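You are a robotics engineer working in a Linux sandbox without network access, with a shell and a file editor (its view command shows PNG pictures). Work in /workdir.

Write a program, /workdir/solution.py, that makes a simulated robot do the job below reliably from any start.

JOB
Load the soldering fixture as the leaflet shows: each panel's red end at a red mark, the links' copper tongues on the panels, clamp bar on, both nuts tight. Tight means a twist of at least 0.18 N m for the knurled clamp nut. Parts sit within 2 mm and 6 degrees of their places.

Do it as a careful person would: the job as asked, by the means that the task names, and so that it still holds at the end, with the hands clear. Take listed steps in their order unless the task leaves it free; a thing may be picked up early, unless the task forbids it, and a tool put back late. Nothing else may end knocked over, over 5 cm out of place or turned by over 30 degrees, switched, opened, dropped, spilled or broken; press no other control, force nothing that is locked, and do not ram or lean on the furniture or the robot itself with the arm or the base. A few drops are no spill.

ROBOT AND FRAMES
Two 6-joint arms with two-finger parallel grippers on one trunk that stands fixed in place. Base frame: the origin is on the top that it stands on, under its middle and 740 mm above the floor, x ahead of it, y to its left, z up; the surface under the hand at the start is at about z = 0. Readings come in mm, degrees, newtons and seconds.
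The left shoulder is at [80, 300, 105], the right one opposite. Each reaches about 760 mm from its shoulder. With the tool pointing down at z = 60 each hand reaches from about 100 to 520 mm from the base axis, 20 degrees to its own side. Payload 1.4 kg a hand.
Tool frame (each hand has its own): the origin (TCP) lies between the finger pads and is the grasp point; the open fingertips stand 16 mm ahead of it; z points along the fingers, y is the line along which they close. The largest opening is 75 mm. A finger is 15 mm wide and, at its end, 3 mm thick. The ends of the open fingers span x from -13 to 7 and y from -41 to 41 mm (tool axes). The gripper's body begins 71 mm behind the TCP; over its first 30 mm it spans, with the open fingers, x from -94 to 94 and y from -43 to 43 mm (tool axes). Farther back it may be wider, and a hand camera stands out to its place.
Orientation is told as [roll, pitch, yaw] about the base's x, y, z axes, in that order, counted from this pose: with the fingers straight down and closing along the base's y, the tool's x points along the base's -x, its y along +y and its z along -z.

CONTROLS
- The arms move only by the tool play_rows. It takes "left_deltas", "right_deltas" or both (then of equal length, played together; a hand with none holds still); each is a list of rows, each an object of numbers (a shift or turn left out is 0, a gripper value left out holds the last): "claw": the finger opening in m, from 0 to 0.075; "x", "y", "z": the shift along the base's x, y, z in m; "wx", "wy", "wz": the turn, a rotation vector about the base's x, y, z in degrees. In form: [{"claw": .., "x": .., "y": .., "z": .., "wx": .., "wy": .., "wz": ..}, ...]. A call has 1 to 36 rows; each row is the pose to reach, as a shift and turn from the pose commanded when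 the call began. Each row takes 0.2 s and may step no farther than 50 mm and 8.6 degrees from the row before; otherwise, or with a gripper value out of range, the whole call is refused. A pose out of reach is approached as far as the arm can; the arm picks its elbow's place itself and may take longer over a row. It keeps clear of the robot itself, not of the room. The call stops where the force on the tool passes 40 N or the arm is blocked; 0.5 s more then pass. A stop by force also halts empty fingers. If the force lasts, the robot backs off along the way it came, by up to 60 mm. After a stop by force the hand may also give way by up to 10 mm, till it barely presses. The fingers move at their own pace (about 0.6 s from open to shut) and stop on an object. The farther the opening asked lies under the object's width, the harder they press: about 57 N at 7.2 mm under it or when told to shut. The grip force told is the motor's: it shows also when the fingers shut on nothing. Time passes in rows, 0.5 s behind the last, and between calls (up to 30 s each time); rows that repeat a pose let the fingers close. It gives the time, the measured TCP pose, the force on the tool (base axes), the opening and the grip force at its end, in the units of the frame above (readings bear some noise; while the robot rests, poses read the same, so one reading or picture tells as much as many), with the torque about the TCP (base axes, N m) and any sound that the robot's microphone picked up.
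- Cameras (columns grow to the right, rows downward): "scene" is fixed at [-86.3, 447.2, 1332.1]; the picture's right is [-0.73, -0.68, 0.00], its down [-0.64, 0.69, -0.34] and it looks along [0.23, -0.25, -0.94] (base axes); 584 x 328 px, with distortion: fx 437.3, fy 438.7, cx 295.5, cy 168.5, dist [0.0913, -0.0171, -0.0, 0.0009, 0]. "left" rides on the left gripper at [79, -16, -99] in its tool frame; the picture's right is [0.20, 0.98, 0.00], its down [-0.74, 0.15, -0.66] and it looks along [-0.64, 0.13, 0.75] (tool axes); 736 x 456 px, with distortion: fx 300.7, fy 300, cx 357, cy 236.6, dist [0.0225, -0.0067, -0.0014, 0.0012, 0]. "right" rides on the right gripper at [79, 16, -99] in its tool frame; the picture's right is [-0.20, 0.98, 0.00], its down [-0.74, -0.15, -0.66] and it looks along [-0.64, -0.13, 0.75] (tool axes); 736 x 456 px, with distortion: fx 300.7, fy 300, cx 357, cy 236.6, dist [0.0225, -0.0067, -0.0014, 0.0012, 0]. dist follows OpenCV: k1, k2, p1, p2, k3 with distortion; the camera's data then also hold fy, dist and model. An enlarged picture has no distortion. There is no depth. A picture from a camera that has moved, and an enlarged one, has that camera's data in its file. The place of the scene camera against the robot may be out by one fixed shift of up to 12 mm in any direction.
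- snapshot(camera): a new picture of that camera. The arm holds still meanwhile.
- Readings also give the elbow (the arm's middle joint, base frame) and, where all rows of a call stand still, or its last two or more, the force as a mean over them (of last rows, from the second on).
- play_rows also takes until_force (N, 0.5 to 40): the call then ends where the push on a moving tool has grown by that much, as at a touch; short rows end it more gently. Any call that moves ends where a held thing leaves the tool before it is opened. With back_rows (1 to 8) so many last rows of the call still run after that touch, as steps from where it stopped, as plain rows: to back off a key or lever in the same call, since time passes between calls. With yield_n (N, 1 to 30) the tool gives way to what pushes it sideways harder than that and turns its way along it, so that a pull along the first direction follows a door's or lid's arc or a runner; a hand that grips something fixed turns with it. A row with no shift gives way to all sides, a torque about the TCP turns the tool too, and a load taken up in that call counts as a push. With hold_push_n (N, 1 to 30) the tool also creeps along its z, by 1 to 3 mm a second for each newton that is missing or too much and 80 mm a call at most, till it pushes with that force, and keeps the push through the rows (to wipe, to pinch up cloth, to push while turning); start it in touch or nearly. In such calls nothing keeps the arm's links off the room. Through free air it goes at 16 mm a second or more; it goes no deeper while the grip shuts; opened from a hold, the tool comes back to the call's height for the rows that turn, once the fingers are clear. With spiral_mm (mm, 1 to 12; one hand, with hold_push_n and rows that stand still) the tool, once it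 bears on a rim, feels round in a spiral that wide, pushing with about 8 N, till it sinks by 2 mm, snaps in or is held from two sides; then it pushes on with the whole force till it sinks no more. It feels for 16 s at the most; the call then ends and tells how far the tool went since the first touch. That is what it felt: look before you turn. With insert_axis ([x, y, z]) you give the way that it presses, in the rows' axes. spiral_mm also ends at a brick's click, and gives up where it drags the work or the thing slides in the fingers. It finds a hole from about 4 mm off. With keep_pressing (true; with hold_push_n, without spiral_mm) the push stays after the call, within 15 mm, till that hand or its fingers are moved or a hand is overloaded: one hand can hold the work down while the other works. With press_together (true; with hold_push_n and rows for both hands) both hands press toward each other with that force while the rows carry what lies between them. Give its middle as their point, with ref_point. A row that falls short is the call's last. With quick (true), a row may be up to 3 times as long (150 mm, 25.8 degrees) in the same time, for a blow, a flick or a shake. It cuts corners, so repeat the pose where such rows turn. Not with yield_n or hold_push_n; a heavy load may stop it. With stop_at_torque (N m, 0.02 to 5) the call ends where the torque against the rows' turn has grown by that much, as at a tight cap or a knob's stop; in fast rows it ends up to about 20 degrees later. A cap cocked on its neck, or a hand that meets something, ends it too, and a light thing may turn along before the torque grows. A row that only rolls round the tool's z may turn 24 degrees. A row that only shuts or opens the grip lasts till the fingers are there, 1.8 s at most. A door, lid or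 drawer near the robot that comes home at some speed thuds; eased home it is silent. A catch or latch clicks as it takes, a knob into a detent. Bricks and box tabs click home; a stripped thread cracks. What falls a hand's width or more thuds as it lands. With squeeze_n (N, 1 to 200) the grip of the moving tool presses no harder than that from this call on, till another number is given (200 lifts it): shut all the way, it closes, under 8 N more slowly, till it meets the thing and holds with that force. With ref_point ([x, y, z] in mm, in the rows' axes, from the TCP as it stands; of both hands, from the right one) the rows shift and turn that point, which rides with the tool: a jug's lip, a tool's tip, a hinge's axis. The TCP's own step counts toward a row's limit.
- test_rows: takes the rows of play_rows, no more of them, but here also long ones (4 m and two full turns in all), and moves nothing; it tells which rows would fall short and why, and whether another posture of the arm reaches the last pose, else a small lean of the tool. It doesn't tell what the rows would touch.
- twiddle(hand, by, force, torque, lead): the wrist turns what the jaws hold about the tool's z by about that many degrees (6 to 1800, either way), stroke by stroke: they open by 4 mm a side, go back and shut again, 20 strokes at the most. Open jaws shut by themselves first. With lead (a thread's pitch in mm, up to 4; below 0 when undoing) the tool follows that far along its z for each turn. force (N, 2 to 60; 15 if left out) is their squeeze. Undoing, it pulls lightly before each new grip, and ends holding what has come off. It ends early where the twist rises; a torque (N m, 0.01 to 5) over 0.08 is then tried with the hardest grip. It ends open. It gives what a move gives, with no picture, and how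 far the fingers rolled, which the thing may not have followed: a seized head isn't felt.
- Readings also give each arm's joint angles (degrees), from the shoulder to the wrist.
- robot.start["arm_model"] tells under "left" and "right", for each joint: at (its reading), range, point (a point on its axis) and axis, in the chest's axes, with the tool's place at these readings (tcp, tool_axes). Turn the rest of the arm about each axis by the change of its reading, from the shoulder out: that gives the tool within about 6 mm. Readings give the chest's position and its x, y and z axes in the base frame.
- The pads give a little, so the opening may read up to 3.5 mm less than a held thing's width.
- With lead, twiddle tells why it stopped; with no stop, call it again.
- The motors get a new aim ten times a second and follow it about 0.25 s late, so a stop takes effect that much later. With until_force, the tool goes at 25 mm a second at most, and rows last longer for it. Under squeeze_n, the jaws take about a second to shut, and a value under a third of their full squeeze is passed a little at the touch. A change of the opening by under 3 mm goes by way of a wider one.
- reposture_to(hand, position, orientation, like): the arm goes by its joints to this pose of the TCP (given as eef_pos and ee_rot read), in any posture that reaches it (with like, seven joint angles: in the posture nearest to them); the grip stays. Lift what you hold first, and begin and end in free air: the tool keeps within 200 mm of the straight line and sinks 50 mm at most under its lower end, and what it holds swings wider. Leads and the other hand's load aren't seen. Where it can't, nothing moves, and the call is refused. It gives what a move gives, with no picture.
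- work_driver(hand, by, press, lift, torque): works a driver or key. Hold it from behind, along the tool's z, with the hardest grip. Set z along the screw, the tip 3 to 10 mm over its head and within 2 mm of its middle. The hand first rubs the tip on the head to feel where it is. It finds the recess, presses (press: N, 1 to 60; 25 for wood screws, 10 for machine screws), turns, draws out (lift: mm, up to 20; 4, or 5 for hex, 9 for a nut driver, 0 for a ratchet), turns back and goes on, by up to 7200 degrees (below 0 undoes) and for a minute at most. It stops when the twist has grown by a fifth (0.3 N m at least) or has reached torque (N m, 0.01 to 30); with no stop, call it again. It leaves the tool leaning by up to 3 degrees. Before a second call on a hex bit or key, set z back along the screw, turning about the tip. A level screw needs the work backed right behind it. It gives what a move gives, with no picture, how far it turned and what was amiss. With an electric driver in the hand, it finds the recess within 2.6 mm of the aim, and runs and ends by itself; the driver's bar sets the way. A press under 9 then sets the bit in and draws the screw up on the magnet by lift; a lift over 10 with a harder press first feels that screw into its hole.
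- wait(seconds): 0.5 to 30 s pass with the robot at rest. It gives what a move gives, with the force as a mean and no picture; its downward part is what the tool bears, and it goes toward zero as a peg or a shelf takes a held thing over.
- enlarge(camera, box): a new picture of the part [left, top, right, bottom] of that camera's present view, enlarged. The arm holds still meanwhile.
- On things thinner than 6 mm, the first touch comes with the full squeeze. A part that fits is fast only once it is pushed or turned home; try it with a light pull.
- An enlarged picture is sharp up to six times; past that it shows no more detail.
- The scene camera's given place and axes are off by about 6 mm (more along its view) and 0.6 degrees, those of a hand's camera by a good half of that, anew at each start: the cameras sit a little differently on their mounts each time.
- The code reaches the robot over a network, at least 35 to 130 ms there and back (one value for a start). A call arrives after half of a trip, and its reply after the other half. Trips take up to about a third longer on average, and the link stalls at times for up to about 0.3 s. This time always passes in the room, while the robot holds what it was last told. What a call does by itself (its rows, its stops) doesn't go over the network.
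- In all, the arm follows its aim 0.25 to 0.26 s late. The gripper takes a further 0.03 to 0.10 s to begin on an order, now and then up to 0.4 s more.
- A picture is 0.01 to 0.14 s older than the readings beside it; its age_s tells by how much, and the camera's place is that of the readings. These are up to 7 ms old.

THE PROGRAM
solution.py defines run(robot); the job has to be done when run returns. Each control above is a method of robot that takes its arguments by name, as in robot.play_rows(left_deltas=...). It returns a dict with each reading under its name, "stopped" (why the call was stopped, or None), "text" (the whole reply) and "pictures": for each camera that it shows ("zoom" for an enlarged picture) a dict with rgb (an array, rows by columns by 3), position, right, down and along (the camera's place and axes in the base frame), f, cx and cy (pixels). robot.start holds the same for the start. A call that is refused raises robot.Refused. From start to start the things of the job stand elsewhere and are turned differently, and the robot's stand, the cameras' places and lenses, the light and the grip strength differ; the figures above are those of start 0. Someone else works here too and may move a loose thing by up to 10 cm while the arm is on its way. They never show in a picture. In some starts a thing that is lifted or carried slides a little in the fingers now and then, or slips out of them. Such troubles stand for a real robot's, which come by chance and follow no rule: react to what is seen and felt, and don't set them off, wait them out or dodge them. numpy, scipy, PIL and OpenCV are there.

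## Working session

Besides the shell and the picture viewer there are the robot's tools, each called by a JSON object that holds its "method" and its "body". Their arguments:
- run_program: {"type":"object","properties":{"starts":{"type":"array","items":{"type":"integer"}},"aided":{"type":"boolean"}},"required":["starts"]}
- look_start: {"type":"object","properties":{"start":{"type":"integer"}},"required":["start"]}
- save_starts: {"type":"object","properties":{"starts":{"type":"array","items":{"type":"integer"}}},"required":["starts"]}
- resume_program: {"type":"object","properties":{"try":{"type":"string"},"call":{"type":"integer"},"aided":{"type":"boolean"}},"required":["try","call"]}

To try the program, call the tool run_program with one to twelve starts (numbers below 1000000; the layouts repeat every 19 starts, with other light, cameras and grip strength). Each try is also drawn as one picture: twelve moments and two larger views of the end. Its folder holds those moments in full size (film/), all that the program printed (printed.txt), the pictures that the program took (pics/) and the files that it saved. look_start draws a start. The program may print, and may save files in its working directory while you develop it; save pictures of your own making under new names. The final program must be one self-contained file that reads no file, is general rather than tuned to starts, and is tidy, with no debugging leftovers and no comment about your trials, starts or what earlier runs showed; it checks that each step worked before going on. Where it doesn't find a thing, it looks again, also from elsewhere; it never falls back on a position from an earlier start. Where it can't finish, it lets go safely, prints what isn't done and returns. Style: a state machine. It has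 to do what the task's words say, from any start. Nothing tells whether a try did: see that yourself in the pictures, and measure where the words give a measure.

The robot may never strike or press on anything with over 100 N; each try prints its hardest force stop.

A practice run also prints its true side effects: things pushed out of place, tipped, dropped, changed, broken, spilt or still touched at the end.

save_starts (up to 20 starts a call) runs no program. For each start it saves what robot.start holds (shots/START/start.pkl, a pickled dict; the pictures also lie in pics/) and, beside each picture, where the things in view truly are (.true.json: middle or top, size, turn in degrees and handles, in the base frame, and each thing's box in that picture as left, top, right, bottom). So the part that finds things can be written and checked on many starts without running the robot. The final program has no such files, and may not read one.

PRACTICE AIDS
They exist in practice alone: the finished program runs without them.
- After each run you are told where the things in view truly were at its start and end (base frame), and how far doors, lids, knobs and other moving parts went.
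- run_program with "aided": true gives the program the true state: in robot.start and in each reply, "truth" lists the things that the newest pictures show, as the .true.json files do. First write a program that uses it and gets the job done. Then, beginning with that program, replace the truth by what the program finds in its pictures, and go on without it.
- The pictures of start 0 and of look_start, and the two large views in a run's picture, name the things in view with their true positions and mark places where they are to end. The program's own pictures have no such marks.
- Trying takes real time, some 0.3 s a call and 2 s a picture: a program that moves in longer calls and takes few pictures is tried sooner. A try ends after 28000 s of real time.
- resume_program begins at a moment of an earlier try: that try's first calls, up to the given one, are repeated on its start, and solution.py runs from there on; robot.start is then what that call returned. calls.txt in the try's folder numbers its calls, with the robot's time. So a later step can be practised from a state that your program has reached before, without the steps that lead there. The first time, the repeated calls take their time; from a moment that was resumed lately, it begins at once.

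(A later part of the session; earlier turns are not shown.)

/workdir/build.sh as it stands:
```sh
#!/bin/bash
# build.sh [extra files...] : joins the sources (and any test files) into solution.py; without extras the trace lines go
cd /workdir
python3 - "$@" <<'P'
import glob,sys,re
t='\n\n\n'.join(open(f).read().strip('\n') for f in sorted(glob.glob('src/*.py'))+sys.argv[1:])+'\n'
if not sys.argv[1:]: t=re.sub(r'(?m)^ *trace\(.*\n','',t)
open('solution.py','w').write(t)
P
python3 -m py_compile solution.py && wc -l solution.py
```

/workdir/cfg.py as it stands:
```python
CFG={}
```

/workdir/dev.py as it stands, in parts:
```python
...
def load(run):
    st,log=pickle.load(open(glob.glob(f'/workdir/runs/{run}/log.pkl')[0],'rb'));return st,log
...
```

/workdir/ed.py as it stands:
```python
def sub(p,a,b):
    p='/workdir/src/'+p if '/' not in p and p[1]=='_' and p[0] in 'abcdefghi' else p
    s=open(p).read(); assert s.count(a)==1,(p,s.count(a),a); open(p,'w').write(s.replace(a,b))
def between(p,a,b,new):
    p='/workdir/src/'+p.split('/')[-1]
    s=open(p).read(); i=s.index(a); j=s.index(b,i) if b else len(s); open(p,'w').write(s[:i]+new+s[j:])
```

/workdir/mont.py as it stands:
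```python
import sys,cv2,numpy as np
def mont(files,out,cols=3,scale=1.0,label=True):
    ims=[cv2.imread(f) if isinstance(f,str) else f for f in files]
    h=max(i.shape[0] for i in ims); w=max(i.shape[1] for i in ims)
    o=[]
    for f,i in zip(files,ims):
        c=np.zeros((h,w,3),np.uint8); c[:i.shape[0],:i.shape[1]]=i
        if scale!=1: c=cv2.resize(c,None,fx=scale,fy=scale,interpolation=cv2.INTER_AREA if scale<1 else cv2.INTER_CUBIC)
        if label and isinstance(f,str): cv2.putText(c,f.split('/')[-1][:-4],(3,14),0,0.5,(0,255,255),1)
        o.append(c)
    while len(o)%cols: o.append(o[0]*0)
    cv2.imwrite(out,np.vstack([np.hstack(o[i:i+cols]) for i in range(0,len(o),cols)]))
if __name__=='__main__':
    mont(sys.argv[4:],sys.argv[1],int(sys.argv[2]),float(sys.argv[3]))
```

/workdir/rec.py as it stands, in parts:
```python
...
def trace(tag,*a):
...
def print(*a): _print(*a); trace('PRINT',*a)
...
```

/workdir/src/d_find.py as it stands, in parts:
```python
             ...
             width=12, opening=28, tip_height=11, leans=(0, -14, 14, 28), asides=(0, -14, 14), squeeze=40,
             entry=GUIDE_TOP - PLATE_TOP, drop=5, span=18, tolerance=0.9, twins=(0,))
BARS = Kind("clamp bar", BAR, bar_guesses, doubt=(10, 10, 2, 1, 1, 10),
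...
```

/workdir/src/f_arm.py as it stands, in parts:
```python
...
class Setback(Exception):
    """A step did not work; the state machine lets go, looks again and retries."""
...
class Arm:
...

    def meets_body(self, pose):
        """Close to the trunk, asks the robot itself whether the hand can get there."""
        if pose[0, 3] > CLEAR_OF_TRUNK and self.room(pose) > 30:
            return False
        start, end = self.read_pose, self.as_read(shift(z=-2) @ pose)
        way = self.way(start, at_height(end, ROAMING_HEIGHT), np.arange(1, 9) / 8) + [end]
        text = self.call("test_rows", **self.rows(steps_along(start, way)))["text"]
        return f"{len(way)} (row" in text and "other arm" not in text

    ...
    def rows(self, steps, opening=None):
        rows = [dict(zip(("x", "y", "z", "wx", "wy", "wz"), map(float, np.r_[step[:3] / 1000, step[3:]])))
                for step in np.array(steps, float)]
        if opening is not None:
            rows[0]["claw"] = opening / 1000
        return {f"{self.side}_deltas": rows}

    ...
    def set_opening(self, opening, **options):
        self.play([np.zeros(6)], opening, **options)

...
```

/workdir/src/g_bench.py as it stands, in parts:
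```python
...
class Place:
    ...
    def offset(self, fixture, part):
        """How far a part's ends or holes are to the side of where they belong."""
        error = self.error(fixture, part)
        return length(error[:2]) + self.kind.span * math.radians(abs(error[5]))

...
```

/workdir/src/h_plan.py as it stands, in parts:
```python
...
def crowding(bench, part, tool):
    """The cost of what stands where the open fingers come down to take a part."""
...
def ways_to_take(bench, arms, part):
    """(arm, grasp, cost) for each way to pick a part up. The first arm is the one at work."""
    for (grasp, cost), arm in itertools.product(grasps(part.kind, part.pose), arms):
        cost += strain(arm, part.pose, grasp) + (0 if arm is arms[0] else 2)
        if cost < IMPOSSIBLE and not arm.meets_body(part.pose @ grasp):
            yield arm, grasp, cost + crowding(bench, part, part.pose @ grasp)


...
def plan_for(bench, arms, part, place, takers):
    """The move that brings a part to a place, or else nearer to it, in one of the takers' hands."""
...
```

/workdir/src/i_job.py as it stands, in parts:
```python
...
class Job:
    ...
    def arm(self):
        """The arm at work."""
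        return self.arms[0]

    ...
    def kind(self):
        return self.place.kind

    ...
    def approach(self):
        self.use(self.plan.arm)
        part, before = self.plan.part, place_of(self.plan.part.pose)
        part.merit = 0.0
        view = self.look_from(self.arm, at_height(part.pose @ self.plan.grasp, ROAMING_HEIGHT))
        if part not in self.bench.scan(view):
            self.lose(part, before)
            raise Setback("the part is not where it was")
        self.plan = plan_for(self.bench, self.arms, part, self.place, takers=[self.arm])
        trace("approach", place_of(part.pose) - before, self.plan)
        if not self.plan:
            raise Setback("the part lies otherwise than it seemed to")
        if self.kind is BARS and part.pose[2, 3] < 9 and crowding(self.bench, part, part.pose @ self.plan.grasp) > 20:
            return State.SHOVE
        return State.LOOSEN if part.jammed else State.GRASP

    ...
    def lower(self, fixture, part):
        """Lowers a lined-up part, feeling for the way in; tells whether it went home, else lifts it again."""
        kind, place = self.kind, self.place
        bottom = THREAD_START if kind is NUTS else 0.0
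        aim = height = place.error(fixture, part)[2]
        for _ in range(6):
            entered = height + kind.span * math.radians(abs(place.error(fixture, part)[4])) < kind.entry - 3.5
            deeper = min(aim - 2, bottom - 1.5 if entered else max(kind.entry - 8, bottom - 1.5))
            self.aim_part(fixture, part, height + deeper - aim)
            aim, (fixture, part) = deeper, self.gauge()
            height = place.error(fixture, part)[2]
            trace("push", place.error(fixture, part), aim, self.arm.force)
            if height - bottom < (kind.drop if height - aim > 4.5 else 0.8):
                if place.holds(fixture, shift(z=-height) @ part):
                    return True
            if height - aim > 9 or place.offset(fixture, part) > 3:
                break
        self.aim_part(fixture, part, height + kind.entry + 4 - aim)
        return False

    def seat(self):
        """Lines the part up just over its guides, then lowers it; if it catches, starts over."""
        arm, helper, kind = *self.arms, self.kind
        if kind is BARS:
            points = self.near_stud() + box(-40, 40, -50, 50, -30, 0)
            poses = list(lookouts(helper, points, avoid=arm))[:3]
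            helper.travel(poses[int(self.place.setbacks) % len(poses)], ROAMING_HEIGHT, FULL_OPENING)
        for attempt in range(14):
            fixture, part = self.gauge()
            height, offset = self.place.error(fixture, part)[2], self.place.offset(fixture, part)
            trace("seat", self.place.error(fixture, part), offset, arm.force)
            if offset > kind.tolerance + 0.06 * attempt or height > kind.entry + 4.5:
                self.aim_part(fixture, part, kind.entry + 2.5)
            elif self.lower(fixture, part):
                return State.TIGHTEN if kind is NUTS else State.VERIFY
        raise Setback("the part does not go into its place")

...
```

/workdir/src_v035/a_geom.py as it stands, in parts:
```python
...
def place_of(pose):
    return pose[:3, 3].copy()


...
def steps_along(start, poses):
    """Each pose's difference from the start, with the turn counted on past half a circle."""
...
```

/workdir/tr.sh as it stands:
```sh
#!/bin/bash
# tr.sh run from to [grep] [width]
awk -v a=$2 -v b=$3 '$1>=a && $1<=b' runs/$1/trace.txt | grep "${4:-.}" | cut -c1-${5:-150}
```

```bash
cd /workdir && python3 - <<'P'
from ed import *
sub('src/f_arm.py','''    def meets_body(self, pose):
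        """Close to the trunk, asks the robot itself whether the hand can get there."""''','''    def meets_body(self, pose, opening):
        """Close to the trunk, asks the robot itself whether the hand can get there with its fingers so far open."""''')
sub('src/f_arm.py','''**self.rows(steps_along(start, way)))["text"]''','''**self.rows(steps_along(start, way), opening))["text"]''')
sub('src/h_plan.py','not arm.meets_body(part.pose @ grasp):','not arm.meets_body(part.pose @ grasp, part.kind.opening):')
sub('src/i_job.py','''        self.plan = plan_for(self.bench, self.arms, part, self.place, takers=[self.arm])
        trace("approach", place_of(part.pose) - before, self.plan)
        if not self.plan:
            raise Setback("the part lies otherwise than it seemed to")
''','''        self.arm.set_opening(self.kind.opening)
        plan = plan_for(self.bench, self.arms, part, self.place, takers=[self.arm])
        trace("approach", place_of(part.pose) - before, plan)
        if not plan:
            raise Setback("the part lies otherwise than it seemed to")
        self.plan = plan
''')
sub('src/i_job.py','crowding(self.bench, part, part.pose @ self.plan.grasp) > 20','crowding(self.bench, part, part.pose @ plan.grasp) > 20')
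sub('src/d_find.py','drop=5, span=18','drop=7, span=18')
sub('src/i_job.py','''            if height - aim > 9 or place.offset(fixture, part) > 3:
''','''            if height - aim > 9 or place.offset(fixture, part) > (3 if entered else 2 * kind.tolerance):
''')
sub('src/i_job.py','for attempt in range(14):','for attempt in range(20):')
sub('src/i_job.py','kind.tolerance + 0.06 * attempt','kind.tolerance + 0.04 * attempt')
P
./tr.sh 052_start38 340 420 "STATE\|plan\|PRINT\|approach" 160; python3 -c "
import pickle
for r in ('052_start38','052_start44','052_start25'):
    print(r,[(n,s[0]) for n,s in pickle.load(open(f'runs/{r}/ck.pkl','rb')).items() if s[0] in ('CHOOSE','SEAT')][8:40])"
```

```text
343 approach [ 0.9 -3.2 -0.4] right (312.0 -322.2 5.6 y84.4 t1.1)->(223.9 89.6 12.0 y-90.1 t0.0) lean0 True c6
343 STATE GRASP
351 STATE CARRY
355 STATE SEAT
362 STATE VERIFY
365 STATE CHOOSE
387 plan link between panels 4 and 5 right (133.2 -189.6 0.6 y-69.6 t1.6)->(223.5 -26.3 12.0 y-90.1 t0.0) lean0 True c9
387 STATE APPROACH
402 approach [-0.7 0.8 0.9] None
402 PRINT Setback with the link between panels 4 and 5: the part lies otherwise than it seemed to.
402 STATE RECOVER
406 STATE CHOOSE
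052_start38 [(161, 'CHOOSE'), (185, 'SEAT'), (198, 'CHOOSE'), (261, 'SEAT'), (273, 'CHOOSE'), (298, 'SEAT'), (328, 'CHOOSE'), (355, 'SEAT'), (365, 'CHOOSE'), (406, 'CHOOSE'), (440, 'CHOOSE'), (485, 'CHOOSE'), (524, 'CHOOSE'), (569, 'CHOOSE'), (603, 'CHOOSE'), (648, 'CHOOSE'), (682, 'CHOOSE'), (730, 'CHOOSE'), (772, 'CHOOSE'), (806, 'CHOOSE')]
052_start44 [(190, 'CHOOSE'), (215, 'SEAT'), (226, 'CHOOSE'), (295, 'SEAT'), (382, 'CHOOSE'), (431, 'CHOOSE'), (458, 'SEAT'), (472, 'CHOOSE'), (513, 'SEAT'), (579, 'CHOOSE'), (599, 'SEAT'), (609, 'CHOOSE'), (636, 'SEAT'), (646, 'CHOOSE'), (660, 'SEAT'), (689, 'CHOOSE'), (698, 'SEAT'), (728, 'CHOOSE'), (740, 'SEAT'), (801, 'CHOOSE'), (811, 'SEAT'), (923, 'CHOOSE'), (933, 'SEAT'), (1043, 'CHOOSE')]
052_start25 [(179, 'CHOOSE'), (206, 'SEAT'), (217, 'CHOOSE'), (288, 'SEAT'), (397, 'CHOOSE'), (462, 'SEAT'), (488, 'CHOOSE'), (516, 'CHOOSE'), (538, 'SEAT'), (548, 'CHOOSE'), (581, 'SEAT'), (593, 'CHOOSE'), (607, 'SEAT'), (624, 'CHOOSE'), (633, 'SEAT'), (638, 'CHOOSE'), (644, 'CHOOSE'), (649, 'CHOOSE'), (651, 'CHOOSE'), (656, 'CHOOSE'), (658, 'CHOOSE'), (669, 'SEAT'), (688, 'CHOOSE'), (698, 'SEAT'), (718, 'CHOOSE'), (729, 'SEAT'), (783, 'CHOOSE'), (798, 'SEAT'), (905, 'CHOOSE'), (915, 'SEAT'), (1017, 'CHOOSE')]
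```

```bash
cd /workdir && for d in runs/0[3-5]*; do n=$(grep -c "STATE CARRY" $d/trace.txt 2>/dev/null); s=$(grep -h "stopped" $d/trace.txt 2>/dev/null| cut -c1-110 | head -3 | tr '\n' '|'); [ "${n:-0}" -gt 5 -o -n "$s" ] && echo "$d $n $s"; done
```

```text
runs/032_start5 1 73   stopped play_rows stopped in row 1 (right hand): the force on the tool passed its limit at 42 N (the read|88   stopped play_rows stopped in row 22 (right hand): the arm was blocked; the commanded pose is now the meas|88 PRINT Setback with the link between panels 1 and 2: the right arm was stopped on its way: stopped in row 22|
runs/034_start5 0 115   stopped play_rows stopped in row 1 (right hand): the force on the tool passed its limit at 40 N (the rea|115 PRINT Setback with the link between panels 1 and 2: the right arm was stopped in row 1 (right hand): the f|
runs/038_start19 19 354   stopped play_rows stopped in row 7 (right hand): the held thing left the tool; the commanded pose is now|354 PRINT Setback with the link between panels 4 and 5: the right arm was stopped in row 7 (right hand): the h|
runs/038_start20 17 
runs/038_start22 15 
runs/039_start23 8 363   stopped play_rows stopped in row 2 (right hand): the force on the tool passed its limit at 41 N (the rea|364 PRINT Setback with the link between panels 2 and 3: the right arm was stopped in row 2 (right hand): the f|
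runs/039_start25 9 623   stopped play_rows stopped in row 1 (left hand): the force on the tool passed its limit at 40 N (the read|623 PRINT Setback with the clamp bar: the left arm was stopped in row 1 (left hand): the force on the tool pas|651   stopped play_rows stopped in row 1 (left hand): the force on the tool passed its limit at 40 N (the read|
runs/039_start26 14 
runs/039_start40 14 
runs/044_start27 12 
runs/044_start28 15 
runs/044_start29 11 
runs/044_start30 13 
runs/051_start31 12 
runs/051_start32 14 
runs/051_start33 13 
runs/051_start34 13 
runs/051_start35 14 
runs/051_start36 13 
runs/052_start25 20 634   stopped play_rows stopped in row 1 (left hand): the held thing left the tool; the commanded pose is now |634 PRINT Setback with the clamp bar: the right arm was stopped in row 1 (left hand): the held thing left the |
runs/052_start37 13 
runs/052_start38 8 
runs/052_start42 14 
runs/052_start44 18 
runs/052_start45 12 
```

```bash
cd /workdir && cat src/b_shape.py; cat cfg_wedge.py
```

```text
# ----------------------------------------------------------------------------------------------
# Shapes: things made of coloured convex solids, and their outlines in a picture.
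# ----------------------------------------------------------------------------------------------

NOTHING, PLATE, DARK, SHADED, RED, BLUE, CELL, WOOD, COPPER, STRIP, HOLE, STEEL, FINGER, PALM, MAT = range(15)


def contrast_table():
    """For two materials: the mix of a view's layers that is larger on the first."""
    table = np.zeros((MAT + 1, MAT + 1, 5), np.float32)
    red, green, blue, greenness, warmth = np.eye(5)
    brightness = 0.4 * (red + green + blue)
    pairs = [
        (RED, (NOTHING, PLATE, DARK, SHADED, CELL, BLUE, STEEL, MAT, WOOD, COPPER, HOLE), red - green),
        (BLUE, (NOTHING, PLATE, DARK, SHADED, MAT, STEEL, WOOD), blue - 0.3 * red - 0.7 * green),
        (BLUE, (CELL,), 1.6 * (green - red)),
        (BLUE, (HOLE,), blue),
        (WOOD, (PLATE, STEEL), 3 * (green - blue)),
        (WOOD, (DARK, SHADED, CELL), 2.2 * (green - blue)),
        (WOOD, (MAT,), 1.2 * (red - blue)),
        (WOOD, (NOTHING,), 800 * warmth),
        (WOOD, (HOLE,), brightness),
        (WOOD, (STRIP,), 1.5 * green - 0.9 * red),
        (COPPER, (NOTHING, DARK, SHADED, CELL, MAT), 500 * warmth + 0.3 * brightness),
        (COPPER, (PLATE,), 900 * warmth),
        (COPPER, (WOOD,), red - green),
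        (CELL, (DARK, SHADED), 1.2 * (blue - red)),
        (PLATE, (DARK,), brightness),
        (PLATE, (MAT,), -900 * greenness),
        (MAT, (DARK,), brightness),
        (NOTHING, (DARK, FINGER), brightness),
    ]
    for first, others, mix in pairs:
        for second in others:
            table[first, second] = mix
            table[second, first] = np.negative(mix)
    return table


CONTRAST = contrast_table()


def box(x0, x1, y0, y1, z0, z1):
    return np.array(list(itertools.product((x0, x1), (y0, y1), (z0, z1))), float)


def cylinder(x, y, radius, z0, z1, sides=20):
    angles = np.arange(sides) * 2 * np.pi / sides
    radius *= 1 + (np.pi / sides) ** 2 / 3
    return np.array([(x + radius * np.cos(a), y + radius * np.sin(a), z)
                     for z in (z0, z1) for a in angles])


class Shape:
    """A list of (corners, material) solids, prepared for ray casting and outline finding."""

    def __init__(self, solids):
        self.solids = solids
        self.materials = np.array([material for _, material in solids])
        self.corners = np.vstack([corners for corners, _ in solids])
        planes, first_planes, edges, offset = [], [], [], 0
        for number, (corners, _) in enumerate(solids):
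            hull = ConvexHull(corners)
            _, keep, face = np.unique(hull.equations.round(4) + 0.0, axis=0,
                                      return_index=True, return_inverse=True)
            face = face.ravel() + len(planes)
            for one, neighbours in enumerate(hull.neighbors):
                for other in neighbours:
                    if face[one] < face[other]:
                        ends = np.intersect1d(hull.simplices[one], hull.simplices[other]) + offset
                        edges.append((*ends, face[one], face[other], number))
            first_planes.append(len(planes))
            planes.extend(hull.equations[keep])
            offset += len(corners)
        self.planes, self.first_planes, self.edges = map(np.array, (planes, first_planes, edges))

    def cast(self, pose, rays):
        """Depth and material that the camera's rays meet, with the shape at this pose before it."""
        eye = place_of(inverse(pose))
        slope = (self.planes[:, :3] @ pose[:3, :3].T).astype(np.float32) @ rays.T.astype(np.float32)
        slope[slope == 0] = 1e-9
        depth = -(self.planes[:, :3] @ eye + self.planes[:, 3]).astype(np.float32)[:, None] / slope
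        enter = np.maximum.reduceat(np.where(slope < 0, depth, -np.inf), self.first_planes)
        leave = np.minimum.reduceat(np.where(slope > 0, depth, np.inf), self.first_planes)
        enter[(enter >= leave) | (enter <= 0)] = np.inf
        nearest = enter.min(axis=0)
        return nearest, np.where(np.isfinite(nearest), self.materials[enter.argmin(axis=0)], NOTHING)

    def distance(self, points):
        """Roughly how far the nearest of these points (own frame) is outside the shape."""
        heights = self.planes[:, :3] @ points.T + self.planes[:, 3:]
        return float(np.maximum.reduceat(heights, self.first_planes).min())

    def rim_samples(self, pose, spacing):
        """Points on the solids' silhouettes, as (corner, corner, share of the way, material)."""
        facing = self.planes[:, :3] @ place_of(inverse(pose)) + self.planes[:, 3] > 0
        corners = apply(pose, self.corners)
        edges = self.edges[facing[self.edges[:, 2]] != facing[self.edges[:, 3]]]
        start, end = corners[edges[:, 0]], corners[edges[:, 1]]
        angle = np.linalg.norm(unit(start) - unit(end), axis=1)
        counts = np.minimum(np.floor(angle / spacing + 0.85), 160).astype(int)
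        shares = np.concatenate([(np.arange(n) + 0.5) / max(n, 1) for n in counts])
        edges = np.repeat(edges, counts, axis=0)
        return edges[:, 0], edges[:, 1], shares, self.materials[edges[:, 4]]


class View:
    """A picture without distortion, and the camera's pose as the robot reads it."""

    def __init__(self, picture):
        self.f, self.centre = picture["f"], np.array([picture["cx"], picture["cy"]])
        rgb = np.ascontiguousarray(picture["rgb"])
        if picture.get("dist") is not None:
            lens = np.array([[self.f, 0, self.centre[0]], [0, self.f, self.centre[1]], [0, 0, 1]])
            true_lens = lens.copy()
            true_lens[1, 1] = picture["fy"]
            rgb = cv2.undistort(rgb, true_lens, np.array(picture["dist"], float), None, lens)
        self.rgb = cv2.GaussianBlur(rgb.astype(np.float32), (0, 0), 0.8)
        red, green, blue = np.moveaxis(self.rgb + 10, -1, 0)
        self.layers = np.dstack([self.rgb, green / (red + green + blue), (red - blue) / (red + green + blue + 300)])
        self.size = np.array(rgb.shape[1::-1])
        axes = np.column_stack([picture["right"], picture["down"], picture["along"]])
        self.read_pose = shift(*picture["position"]) @ turn(*rotation_vector(axes))
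        self.pose, self.fingers = self.read_pose, []

    def project(self, points):
        return points[..., :2] / np.maximum(points[..., 2:], 1.0) * self.f + self.centre

    def rays(self, pixels):
        flat = (np.asarray(pixels, float) - self.centre) / self.f
        return np.concatenate([flat, np.ones(flat.shape[:-1] + (1,))], axis=-1)

    def inside(self, pixels, margin=0):
        return np.all((pixels >= margin) & (pixels <= self.size - 1 - margin), axis=-1)

    def area(self, point, zoom):
        """The box to enlarge, so as to see a point of the camera's frame that many times larger."""
        half = self.size / zoom / 2
        middle = np.clip(self.project(point), half, self.size - half)
        return [int(value) for value in (*(middle - half), *(middle + half))]

    def pixels(self, points):
        return self.project(apply(inverse(self.pose), points))

    def ground(self, pixels, height):
        """The points of the base frame at this height that show at these pixels."""
        rays, eye = self.rays(pixels) @ self.pose[:3, :3].T, place_of(self.pose)
        return eye + rays * (height - eye[2]) / np.minimum(rays[..., 2:], -1e-3)

    def paint(self):
        return paint_of(self.rgb)

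    def colours(self, pixels):
        pixels = pixels.astype(np.float32)
        return cv2.remap(self.layers, pixels[..., 0], pixels[..., 1], cv2.INTER_LINEAR,
                         borderMode=cv2.BORDER_REPLICATE)


def paint_of(colours):
    """Names the material of each colour, where the colour alone tells it."""
    rgb = colours[..., :3]
    r, g, b = np.moveaxis(rgb, -1, 0)
    bluish = (b - r > 0.2 * b + 8) & (b > g + 4)
    tests = {
        RED: (r - g > 35) & (g - b < 0.25 * (r - g)),
        WOOD: (r - b > 0.14 * r + 4) & (r > g - 3) & (g - b > 0.55 * (r - b)),
        BLUE: bluish & (g - r > 0.36 * (b - r)),
        CELL: bluish,
        MAT: (g - r > 0.12 * g + 3) & (g - b > 0.04 * g),
        DARK: (r + g + b < 330) & (np.ptp(rgb, axis=-1) < 16),
    }
    return np.select(list(tests.values()), list(tests), NOTHING).astype(np.uint8)


def cast_all(scene, rays):
    depth, material = np.full(len(rays), np.inf), np.full(len(rays), NOTHING)
    for shape, pose in scene:
        new_depth, new_material = shape.cast(pose, rays)
        material = np.where(new_depth < depth, new_material, material)
        depth = np.minimum(depth, new_depth)
    return depth, material


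class Outline:
    """Those points of a shape's outline that show in a view as an edge between two colours."""

    def __init__(self, view, shape, pose, others=(), spacing=7.0):
        first, second, shares, own = shape.rim_samples(pose, spacing / view.f)
        self.along = unit(shape.corners[second] - shape.corners[first])
        self.points = shape.corners[first] + shares[:, None] * (shape.corners[second] - shape.corners[first])
        self.source = np.column_stack([first, second, shares, own])
        pixels, normals = self.project(view, pose)
        shown = view.inside(pixels, 4) & (apply(pose, self.points)[:, 2] > 20) & (own != STEEL)
        self.keep(shown)
        pixels, normals, own = pixels[shown], normals[shown], own[shown]
        self.mix = np.zeros((0, 4), np.float32)
        if not len(pixels):
            return
        probes = np.vstack([pixels + normals * step for step in (0.4, -0.4, 2.5, -2.5)])
        depth, material = cast_all([(shape, pose), *others], view.rays(probes))
        depth, material = depth.reshape(4, -1), material.reshape(4, -1)
        mix = CONTRAST[material[0], material[1]]
        shown = ((depth[:2].max(axis=0) > apply(pose, self.points)[:, 2] - 1.0) & mix.any(axis=1)
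                 & (material[0] == material[2]) & (material[1] == material[3])
                 & (material[:2] == own).any(axis=0))
        self.keep(shown)
        self.mix = mix[shown]

    def __len__(self):
        return len(self.points)

    def keep(self, chosen):
        self.points, self.along, self.source = self.points[chosen], self.along[chosen], self.source[chosen]

    def project(self, view, pose):
        pixels = view.project(apply(pose, self.points))
        tangents = unit(view.project(apply(pose, self.points + 0.1 * self.along)) - pixels)
        return pixels, tangents[:, ::-1] * (1, -1)

    def best_shifts(self, view, pose, shifts, width):
        """Up to three distinct shifts (camera axes) that lay the outline well on edges, and how well."""
        normals = self.project(view, pose)[1] * width
        pixels = view.project(apply(pose, self.points) + shifts[:, None])
        step = np.sum((view.colours(pixels + normals) - view.colours(pixels - normals)) * self.mix, axis=2)
        merits, best = np.tanh(step / 40).mean(axis=1), []
        for i in np.argsort(-merits)[:30]:
            if all(length(shifts[i] - other) > 4 for other, _ in best):
                best.append((shifts[i], merits[i]))
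        return best[:3]

    def search(self, view, pose, reach):
        """Looks across the outline for the edges: where they are, their normals, which were found."""
        pixels, normals = self.project(view, pose)
        steps = np.arange(-reach - 2, reach + 3)
        line = pixels[:, None] + normals[:, None] * steps[:, None]
        side = 1.5 * normals[:, None, ::-1] * (1, -1)
        colours = (view.colours(line - side) + view.colours(line) + view.colours(line + side)) / 3
        profile = np.einsum("nsc,nc->ns", colours, self.mix)
        slope = (profile[:, 2:] - profile[:, :-2]) / 2
        before, peak, after = slope[:, :-2], slope[:, 1:-1], slope[:, 2:]
        nearness = 1 - 0.5 * (steps[2:-2] / reach) ** 2
        merit = np.where((peak >= before) & (peak >= after), peak, 0) * nearness
        best = np.arange(len(merit)), merit.argmax(axis=1)
        bend = np.maximum(2 * peak[best] - before[best] - after[best], 1e-6)
        offset = best[1] - reach + np.clip((after[best] - before[best]) / (2 * bend), -0.5, 0.5)
        return pixels + normals * offset[:, None], normals, merit[best] > 3.0


class Fit:
    """A shape's pose before the camera, adjusted until its outline lies on the picture's edges.

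    doubt: how far the guess may be off, as a shift along and a turn about the shape's own axes.
    """

    def __init__(self, view, shape, guess, doubt, others=(), reaches=(14, 8, 4, 3), start=None,
                 spacing=7.0):
        self.pose = guess if start is None else start
        self.share, self.count, self.merit, self.spread = 0.0, 0, -math.inf, np.array(doubt, float)
        firmness = np.diag(1 / np.square(doubt, dtype=float))
        for reach in reaches:
            outline = Outline(view, shape, self.pose, others, spacing)
            if len(outline) < 6:
                return
            for _ in range(2):
                edges, normals, found = outline.search(view, self.pose, reach)
                for softness in np.geomspace(reach / 2, max(reach / 6, 0.6), 4):
                    self._step(view, outline.points[found], edges[found], normals[found],
                               softness, guess, firmness)
        edges, normals, found = outline.search(view, self.pose, 3)
        misses = np.sum((edges - outline.project(view, self.pose)[0]) * normals, axis=1)
        self.matched = found & (np.abs(misses) < 1.5)
        self.outline, self.count, self.share = outline, int(self.matched.sum()), self.matched.mean()
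        surprise = np.sum((difference(inverse(guess) @ self.pose, np.eye(4)) / doubt) ** 2)
        self.merit = self.count - 2.0 * (len(outline) - self.count) - surprise

    def _step(self, view, points, edges, normals, softness, guess, firmness):
        seen = apply(self.pose, points)
        misses = np.sum((edges - view.project(seen)) * normals, axis=1)
        pull = np.column_stack([normals, -np.sum(normals * seen[:, :2], axis=1) / seen[:, 2]])
        pull = pull * view.f / seen[:, 2:] @ self.pose[:3, :3]
        jacobian = np.hstack([pull, np.radians(np.cross(points, pull))])
        weights = 0.5 / (1 + (misses / softness) ** 2) ** 2
        to_guess = difference(inverse(self.pose) @ guess, np.eye(4))
        covariance = np.linalg.inv(jacobian.T * weights @ jacobian + firmness)
        step = covariance @ (jacobian.T * weights @ misses + firmness @ to_guess)
        self.pose = self.pose @ moved(np.eye(4), step)
        self.spread = np.sqrt(np.diag(covariance))
CFG=dict(resume=[('023_start9',24),('023_start5',52),('023_start16',40),('039_start25',36)],stop='state.name in ("SEAT","SET_DOWN","RECOVER")')
def _T(arm,*names,near=None):
    T=[t for t in arm.readings.get('truth',[]) if any(n in t['name'] for n in names) and ('link' not in t['name'] or length(np.subtract(t['centre'][:2],near[:2,3]))<25)]
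    trace('    T',*['| %d %d %d y%d t%d z%d-%d'%(*t['centre'],t['yaw'],t['tilt'],*t['foot_top_z']) for t in T])
_suh=Job.see_under_hand
def _suh2(job,*a,**k):
    v=_suh(job,*a,**k); _T(job.arm,'tray','link',near=job.plan.part.pose); return v
Job.see_under_hand=_suh2
def _choose(self):
    self.place=self.bench.places[5]
    t=[t for t in REC.start['truth'] if 'link' in t['name'] and t['foot_top_z'][0]==5][0]
    part=min(self.bench.loose(LINKS),key=lambda p:length(p.pose[:2,3]-t['centre'][:2]))
    self.plan=plan_for(self.bench,self.arms,part,self.place,self.arms); trace('plan',self.plan)
    if self.place.setbacks>4: raise _Stop()
    return State.APPROACH
def test(job,state):
    if 'truth' in REC.start:
        Job.choose=_choose; return job.run(state)
    job.place=job.bench.places[9]; job.plan=choose_plan(job.bench,job.arms,job.place); job.approach(); arm=job.arm; part=job.plan.part
    for x,push in ((0,6),(0,14),(140,6),(140,14)):
        top=part.pose@shift(x,0,9)@job.plan.grasp
        arm.travel(shift(z=6)@top,ROAMING_HEIGHT,6); arm.settle(shift(z=3)@top,1.5); arm.look(); _T(arm,'bar')
        with arm.pressing(push) as press_to:
            for dx in (0,0,0,5,10,15,20):
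                press_to(shift(x=dx)@top); trace('drag',dx,arm.force,difference(arm.pose,top)[:3])
        arm.move(shift(z=25)@arm.pose); job.bench.scan(arm.look()); _T(arm,'bar')
```

```bash
cd /workdir && ./tr.sh 038_start19 335 385 "STATE\|plan\|PRINT\|seen link\|stopped\|closed\|SOUND" 170; echo; ./tr.sh 052_start25 624 668 "STATE\|plan\|PRINT\|seen clamp\|stopped\|closed\|SOUND\|bar end\|held" 170
```

```text
346 STATE GRASP
352 closed 11.40 [-0.7 1.4 1.1 0.1 0.1 -0.2] [-0.6 0. 0.3] 36.40
352 STATE CARRY
354   stopped play_rows stopped in row 7 (right hand): the held thing left the tool; the commanded pose is now the measured one
354 PRINT Setback with the link between panels 4 and 5: the right arm was stopped in row 7 (right hand): the held thing left the tool; the commanded pose is now the measu
354 STATE RECOVER
358   seen link v357 (135.6 -157.1 1.9 y41.5 t2.7) sh0.96 n94 m85
358 STATE CHOOSE

624 STATE CHOOSE
624 plan clamp bar left (381.0 158.8 -1.2 y84.7 t0.0)->(262.2 207.8 23.0 y90.0 t0.0) lean0 True c2
624 STATE APPROACH
626   seen clamp bar v625 (378.8 155.4 0.7 y84.7 t0.2) sh1.00 n169 m168
626 STATE GRASP
631 closed 19.40 [ 0.6 0.4 -0.3 -0. -0.2 -0. ] [-1.6 0.9 0.6] 51.30
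631 STATE CARRY
633 STATE SEAT
634   stopped play_rows stopped in row 1 (left hand): the held thing left the tool; the commanded pose is now the measured one
634 PRINT Setback with the clamp bar: the right arm was stopped in row 1 (left hand): the held thing left the tool; the commanded pose is now the measured one.
634 STATE RECOVER
638 STATE CHOOSE
638 STATE SEARCH
644   seen clamp bar v643 (295.1 196.7 3.6 y87.6 t0.8) sh0.97 n192 m178
644 STATE CHOOSE
644 plan clamp bar left (295.1 196.7 3.6 y87.6 t0.8)->(262.2 207.8 23.0 y90.0 t0.0) lean0 True c90
644 STATE APPROACH
646 PRINT Setback with the clamp bar: the part is not where it was.
646 STATE RECOVER
649 STATE CHOOSE
649 STATE SEARCH
651   seen clamp bar v650 (298.9 184.2 4.5 y87.3 t0.7) sh0.96 n186 m166
651 STATE CHOOSE
651 plan clamp bar left (298.9 184.2 4.5 y87.3 t0.7)->(262.2 207.8 23.0 y90.0 t0.0) lean0 True c78
651 STATE APPROACH
653 PRINT Setback with the clamp bar: the part is not where it was.
653 STATE RECOVER
656 STATE CHOOSE
656 STATE SEARCH
658   seen clamp bar v657 (290.5 205.7 20.1 y88.0 t0.6) sh0.92 n178 m145
658 STATE CHOOSE
658 plan clamp bar left (290.5 205.7 20.1 y88.0 t0.6)->(262.2 207.8 23.0 y90.0 t0.0) lean0 True c94
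658 STATE APPROACH
660   seen clamp bar v659 (281.7 186.1 19.4 y88.6 t1.9) sh0.72 n128 m22
660 STATE GRASP
667 closed 21.50 [-4.9 0.2 -7.8 -0.2 1.9 -0. ] [-5.8 -3.4 28.9] 51.20
667 STATE CARRY
```

```bash
cd /workdir && cat dev.py t_job.py tt.py show.py; python3 - <<'P'
import pickle
st,log=pickle.load(open('/workdir/runs/047_start25/log.pkl','rb'))
print(len(log))
last=None
for i,e in enumerate(log):
    if e[3].get('pictures') and e[1]:
        print(i,e[0],e[1]['side'],[(t['centre'],t['yaw'],t['tilt'],t['foot_top_z']) for t in e[3].get('truth',[]) if 'link' in t['name'] and t['tilt']>20])
P
```

```text
import glob,pickle,sys,time,json,os
import numpy as np
np.set_printoptions(precision=2,suppress=True,linewidth=200)
for _f in sorted(glob.glob('/workdir/src/*.py')):
    exec(compile(open(_f).read(),_f,'exec'),globals())
from mont import mont
def trace(*a): pass
def draw(view,items,scale=1,im=None):
    if im is None: im=cv2.resize(np.clip(view.rgb[...,::-1],0,255).astype(np.uint8),None,fx=scale,fy=scale,interpolation=cv2.INTER_CUBIC)
    for fit in items:
        if not hasattr(fit,'outline'): continue
        px,_=fit.outline.project(view,fit.pose)
        for p,m in zip(px,fit.matched):
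            cv2.circle(im,tuple(int(round(v)) for v in ((p+.5)*scale-.5)),1,(0,255,0) if m else (255,0,255),-1)
    return im
def wire(view,shape,pose,scale=1,im=None,col=(0,255,255)):
    if im is None: im=draw(view,[],scale)
    C=apply(pose,shape.corners);px=(view.project(C)+.5)*scale-.5
    facing = shape.planes[:, :3] @ place_of(inverse(pose)) + shape.planes[:, 3] > 0
    for e in shape.edges:
        if (facing[e[2]] or facing[e[3]]) and min(C[e[0],2],C[e[1],2])>10:
            cv2.line(im,tuple(int(v*16) for v in px[e[0]]),tuple(int(v*16) for v in px[e[1]]),col,1,cv2.LINE_AA,4)
    return im

def param_fit(build,par,views,poses,others=None,fixed=(),iters=(6,4,3,3),doubt=(20,20,20,8,8,8),extra=None,guess=None,pw=0.1):
    names=[k for k in par if k not in fixed];N=len(names);extra=extra or [()]*len(views)
    doubt=np.broadcast_to(np.array(doubt,float),(len(views),6));guess=guess or list(poses);par0=dict(par)
    for reach in iters:
        SH={}
        for ex in set(extra):
            sh=Shape(build(*ex,**par));D=[]
            for k in names:
                q=dict(par);q[k]+=0.01
                D.append((np.vstack([c for c,_ in build(*ex,**q)])-sh.corners)/0.01)
            SH[ex]=sh,np.array(D)
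        obs=[]
        for i,v in enumerate(views):
            sh,D=SH[extra[i]]
            o=Outline(v,sh,poses[i],others[i] if others else (),4.0);e,n,f=o.search(v,poses[i],reach)
            a,b,s=o.source[f,0].astype(int),o.source[f,1].astype(int),o.source[f,2:3]
            obs.append([o.points[f],D[:,a]*(1-s)+D[:,b]*s,e[f],n[f]])
        for soft in np.geomspace(reach/2,max(reach/6,.6),5):
            H=np.zeros((N+6*len(views),)*2);g=np.zeros(len(H));R=[]
            H[range(N),range(N)]+=pw**2;g[:N]+=pw**2*np.array([par0[k]-par[k] for k in names])
            for i,(P,dP,e,n) in enumerate(obs):
                seen=apply(poses[i],P);r=np.sum((e-views[i].project(seen))*n,1);R.append(r)
                pull=np.column_stack([n,-np.sum(n*seen[:,:2],1)/seen[:,2]])*views[i].f/seen[:,2:]@poses[i][:3,:3]
                J=np.hstack([np.einsum('knc,nc->nk',dP,pull),pull,np.radians(np.cross(P,pull))]);w=1/(1+(r/soft)**2)**2
                idx=np.r_[:N,N+6*i:N+6*i+6]
                H[np.ix_(idx,idx)]+=J.T*w@J;g[idx]+=J.T*w@r
                H[idx[N:],idx[N:]]+=1/doubt[i]**2;g[idx[N:]]+=difference(inverse(poses[i])@guess[i],np.eye(4))/doubt[i]**2
            x=np.linalg.solve(H,g)
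            for j,k in enumerate(names): par[k]+=x[j]
            for i in range(len(views)):
                poses[i]=poses[i]@moved(np.eye(4),x[N+6*i:][:6]);obs[i][0]=obs[i][0]+np.tensordot(x[:N],obs[i][1],1)
    R=np.concatenate(R)
    print('med',np.median(abs(R)),len(R),{k:round(float(v),2) for k,v in par.items()})
    return par,poses
from lib0 import rpy2R
def rpose(o,h):
    T=np.eye(4);T[:3,:3]=rpy2R(o[h+'_ee_rot']);T[:3,3]=o[h+'_eef_pos'];return T
def load(run):
    st,log=pickle.load(open(glob.glob(f'/workdir/runs/{run}/log.pkl')[0],'rb'));return st,log
def getview(e):
    p=dict(list(e[3]['pictures'].values())[0]);p['rgb']=cv2.imdecode(p['rgb'],1);v=View(p);v.side='scene'
    if e[1]: v.pose=e[1]['pose'];v.mount=e[1]['mount'];v.side=e[1]['side'];v.fingers=[(finger_shape(round(e[1]['opening'])+.01),inverse(v.mount))]
    v.truth=e[3].get('truth')
    return v
def views(run): 
    out=[]
    for i,e in enumerate(load(run)[1]):
        if e[3]['pictures']: v=getview(e);v.n=i;out.append(v)
    return out
_SC={}
def shp(s):
    if isinstance(s,str): return globals()[s]
    if id(s) not in _SC: _SC[id(s)]=(s,Shape(s))
    return _SC[id(s)][1]
from dev import *
import io
class FakeRobot:
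    Refused=RuntimeError
def getjob(run,n=None):
    d=glob.glob(f'runs/{run}')[0]
    ck=pickle.load(open(d+'/ck.pkl','rb'));st=pickle.load(open(d+'/start.pkl','rb'))
    if n is None: n=min(ck)
    R=FakeRobot();R.start=st
    class U(pickle.Unpickler):
        def persistent_load(s,i): return R if i=='REC' else KINDS[int(i[1:])] if i[0]=='K' else None if i=='V' else globals()[i[1:]]
    job=U(io.BytesIO(ck[n][1])).load();job.bench.update_assembly()
    for arm in job.arms: arm.lens=View(st['pictures'][arm.side])
    return job
# tt.py run from to names... : true poses as they change
from dev import *
st,log=load(sys.argv[1]+'*');last=None
for i,e in list(enumerate(log))[int(sys.argv[2]):int(sys.argv[3])]:
    if e[3].get('pictures'):
        s=' | '.join('%s %d %d %d y%d t%d'%(t['name'].split()[-1],*t['centre'],t['yaw'],t['tilt']) for t in e[3]['truth'] if any(k in t['name'] for k in sys.argv[4:]))
        if s!=last: print(i,s)
        last=s
# show.py run cols scale [w] n... : views with their fits
from dev import *
a=sys.argv[1:];run,cols,sc=a[0],int(a[1]),float(a[2]);mode=a[3] if not a[3].isdigit() else 'p'
st,log=load(run+'*');ims=[]
for n in map(int,[x for x in a[3:] if x.isdigit()]):
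    e=log[n];v=getview(e);im=draw(v,[],sc)
    for tag,pose,args,vp in e[4]:
        if not args or mode=='r': continue
        sh=shp(args[0])
        if mode=='w': wire(v,sh,pose,sc,im)
        else:
            o=Outline(v,sh,pose,v.fingers+[(shp(s),inverse(vp)@p) for s,p in args[3] if s],5)
            if not len(o): continue
            ed,nr,f=o.search(v,pose,3);px=o.project(v,pose)[0];m=f&(abs(np.sum((ed-px)*nr,1))<1.5)
            for p,k in zip(px,m): cv2.circle(im,tuple(int(round(x)) for x in ((p+.5)*sc-.5)),1,(0,255,0) if k else (255,0,255),-1)
    cv2.putText(im,f'{n} {v.side}',(3,12),0,.45,(0,255,255));ims.append(im)
H=max(i.shape[0] for i in ims);W=max(i.shape[1] for i in ims)
out=np.zeros((H*-(-len(ims)//cols),W*cols,3),np.uint8)
for k,i in enumerate(ims): out[k//cols*H:][:i.shape[0],k%cols*W:][:,:i.shape[1]]=i
cv2.imwrite('view/m.png',out)
70
3 snapshot left [([336.0, 295.0, 16.0], -91.0, 128, [0.0, 32.0]), ([242.0, -201.0, 15.0], -81.0, 90, [4.0, 27.0])]
7 enlarge left [([342.0, 296.0, 12.0], -98.0, 173, [0.0, 25.0]), ([242.0, -201.0, 15.0], -81.0, 90, [4.0, 27.0])]
17 snapshot left [([334.0, 297.0, 16.0], -90.0, 137, [0.0, 32.0]), ([242.0, -201.0, 15.0], -81.0, 90, [4.0, 27.0])]
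20 snapshot left [([334.0, 297.0, 16.0], -90.0, 137, [0.0, 32.0]), ([242.0, -201.0, 15.0], -81.0, 90, [4.0, 27.0])]
22 enlarge left [([334.0, 297.0, 16.0], -90.0, 137, [0.0, 32.0]), ([242.0, -201.0, 15.0], -81.0, 90, [4.0, 27.0])]
28 enlarge left [([338.0, 297.0, 11.0], -90.0, 90, [0.0, 23.0]), ([242.0, -201.0, 15.0], -81.0, 90, [4.0, 27.0])]
29 enlarge left [([338.0, 297.0, 11.0], -90.0, 90, [0.0, 23.0]), ([242.0, -201.0, 15.0], -81.0, 90, [4.0, 27.0])]
33 enlarge left [([338.0, 297.0, 11.0], -90.0, 90, [0.0, 23.0]), ([242.0, -201.0, 15.0], -81.0, 90, [4.0, 27.0])]
41 snapshot left [([338.0, 297.0, 11.0], -90.0, 90, [0.0, 23.0]), ([242.0, -201.0, 15.0], -81.0, 90, [4.0, 27.0])]
44 enlarge left [([338.0, 297.0, 11.0], -90.0, 90, [0.0, 23.0]), ([242.0, -201.0, 15.0], -81.0, 90, [4.0, 27.0])]
50 enlarge left [([338.0, 297.0, 11.0], -90.0, 90, [0.0, 23.0]), ([242.0, -201.0, 15.0], -81.0, 90, [4.0, 27.0])]
51 enlarge right [([338.0, 297.0, 11.0], -90.0, 90, [0.0, 23.0]), ([242.0, -201.0, 15.0], -81.0, 90, [4.0, 27.0])]
53 enlarge left [([338.0, 297.0, 11.0], -90.0, 90, [0.0, 23.0]), ([242.0, -201.0, 15.0], -81.0, 90, [4.0, 27.0])]
54 enlarge right [([338.0, 297.0, 11.0], -90.0, 90, [0.0, 23.0]), ([242.0, -201.0, 15.0], -81.0, 90, [4.0, 27.0])]
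56 enlarge left [([338.0, 297.0, 11.0], -90.0, 90, [0.0, 23.0]), ([242.0, -201.0, 15.0], -81.0, 90, [4.0, 27.0])]
57 enlarge right [([338.0, 297.0, 11.0], -90.0, 90, [0.0, 23.0]), ([242.0, -201.0, 15.0], -81.0, 90, [4.0, 27.0])]
59 enlarge left [([338.0, 297.0, 11.0], -90.0, 90, [0.0, 23.0]), ([242.0, -201.0, 15.0], -81.0, 90, [4.0, 27.0])]
60 enlarge right [([338.0, 297.0, 11.0], -90.0, 90, [0.0, 23.0]), ([242.0, -201.0, 15.0], -81.0, 90, [4.0, 27.0])]
62 enlarge left [([338.0, 297.0, 11.0], -90.0, 90, [0.0, 23.0]), ([242.0, -201.0, 15.0], -81.0, 90, [4.0, 27.0])]
63 enlarge right [([338.0, 297.0, 11.0], -90.0, 90, [0.0, 23.0]), ([242.0, -201.0, 15.0], -81.0, 90, [4.0, 27.0])]
65 enlarge left [([338.0, 297.0, 11.0], -90.0, 90, [0.0, 23.0]), ([242.0, -201.0, 15.0], -81.0, 90, [4.0, 27.0])]
66 enlarge right [([338.0, 297.0, 11.0], -90.0, 90, [0.0, 23.0]), ([242.0, -201.0, 15.0], -81.0, 90, [4.0, 27.0])]
68 enlarge left [([338.0, 297.0, 11.0], -90.0, 90, [0.0, 23.0]), ([242.0, -201.0, 15.0], -81.0, 90, [4.0, 27.0])]
69 enlarge right [([338.0, 297.0, 11.0], -90.0, 90, [0.0, 23.0]), ([242.0, -201.0, 15.0], -81.0, 90, [4.0, 27.0])]
```

```bash
cd /workdir && nproc && ./build.sh cfg.py rec.py
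```

```text
2
2072 solution.py
```

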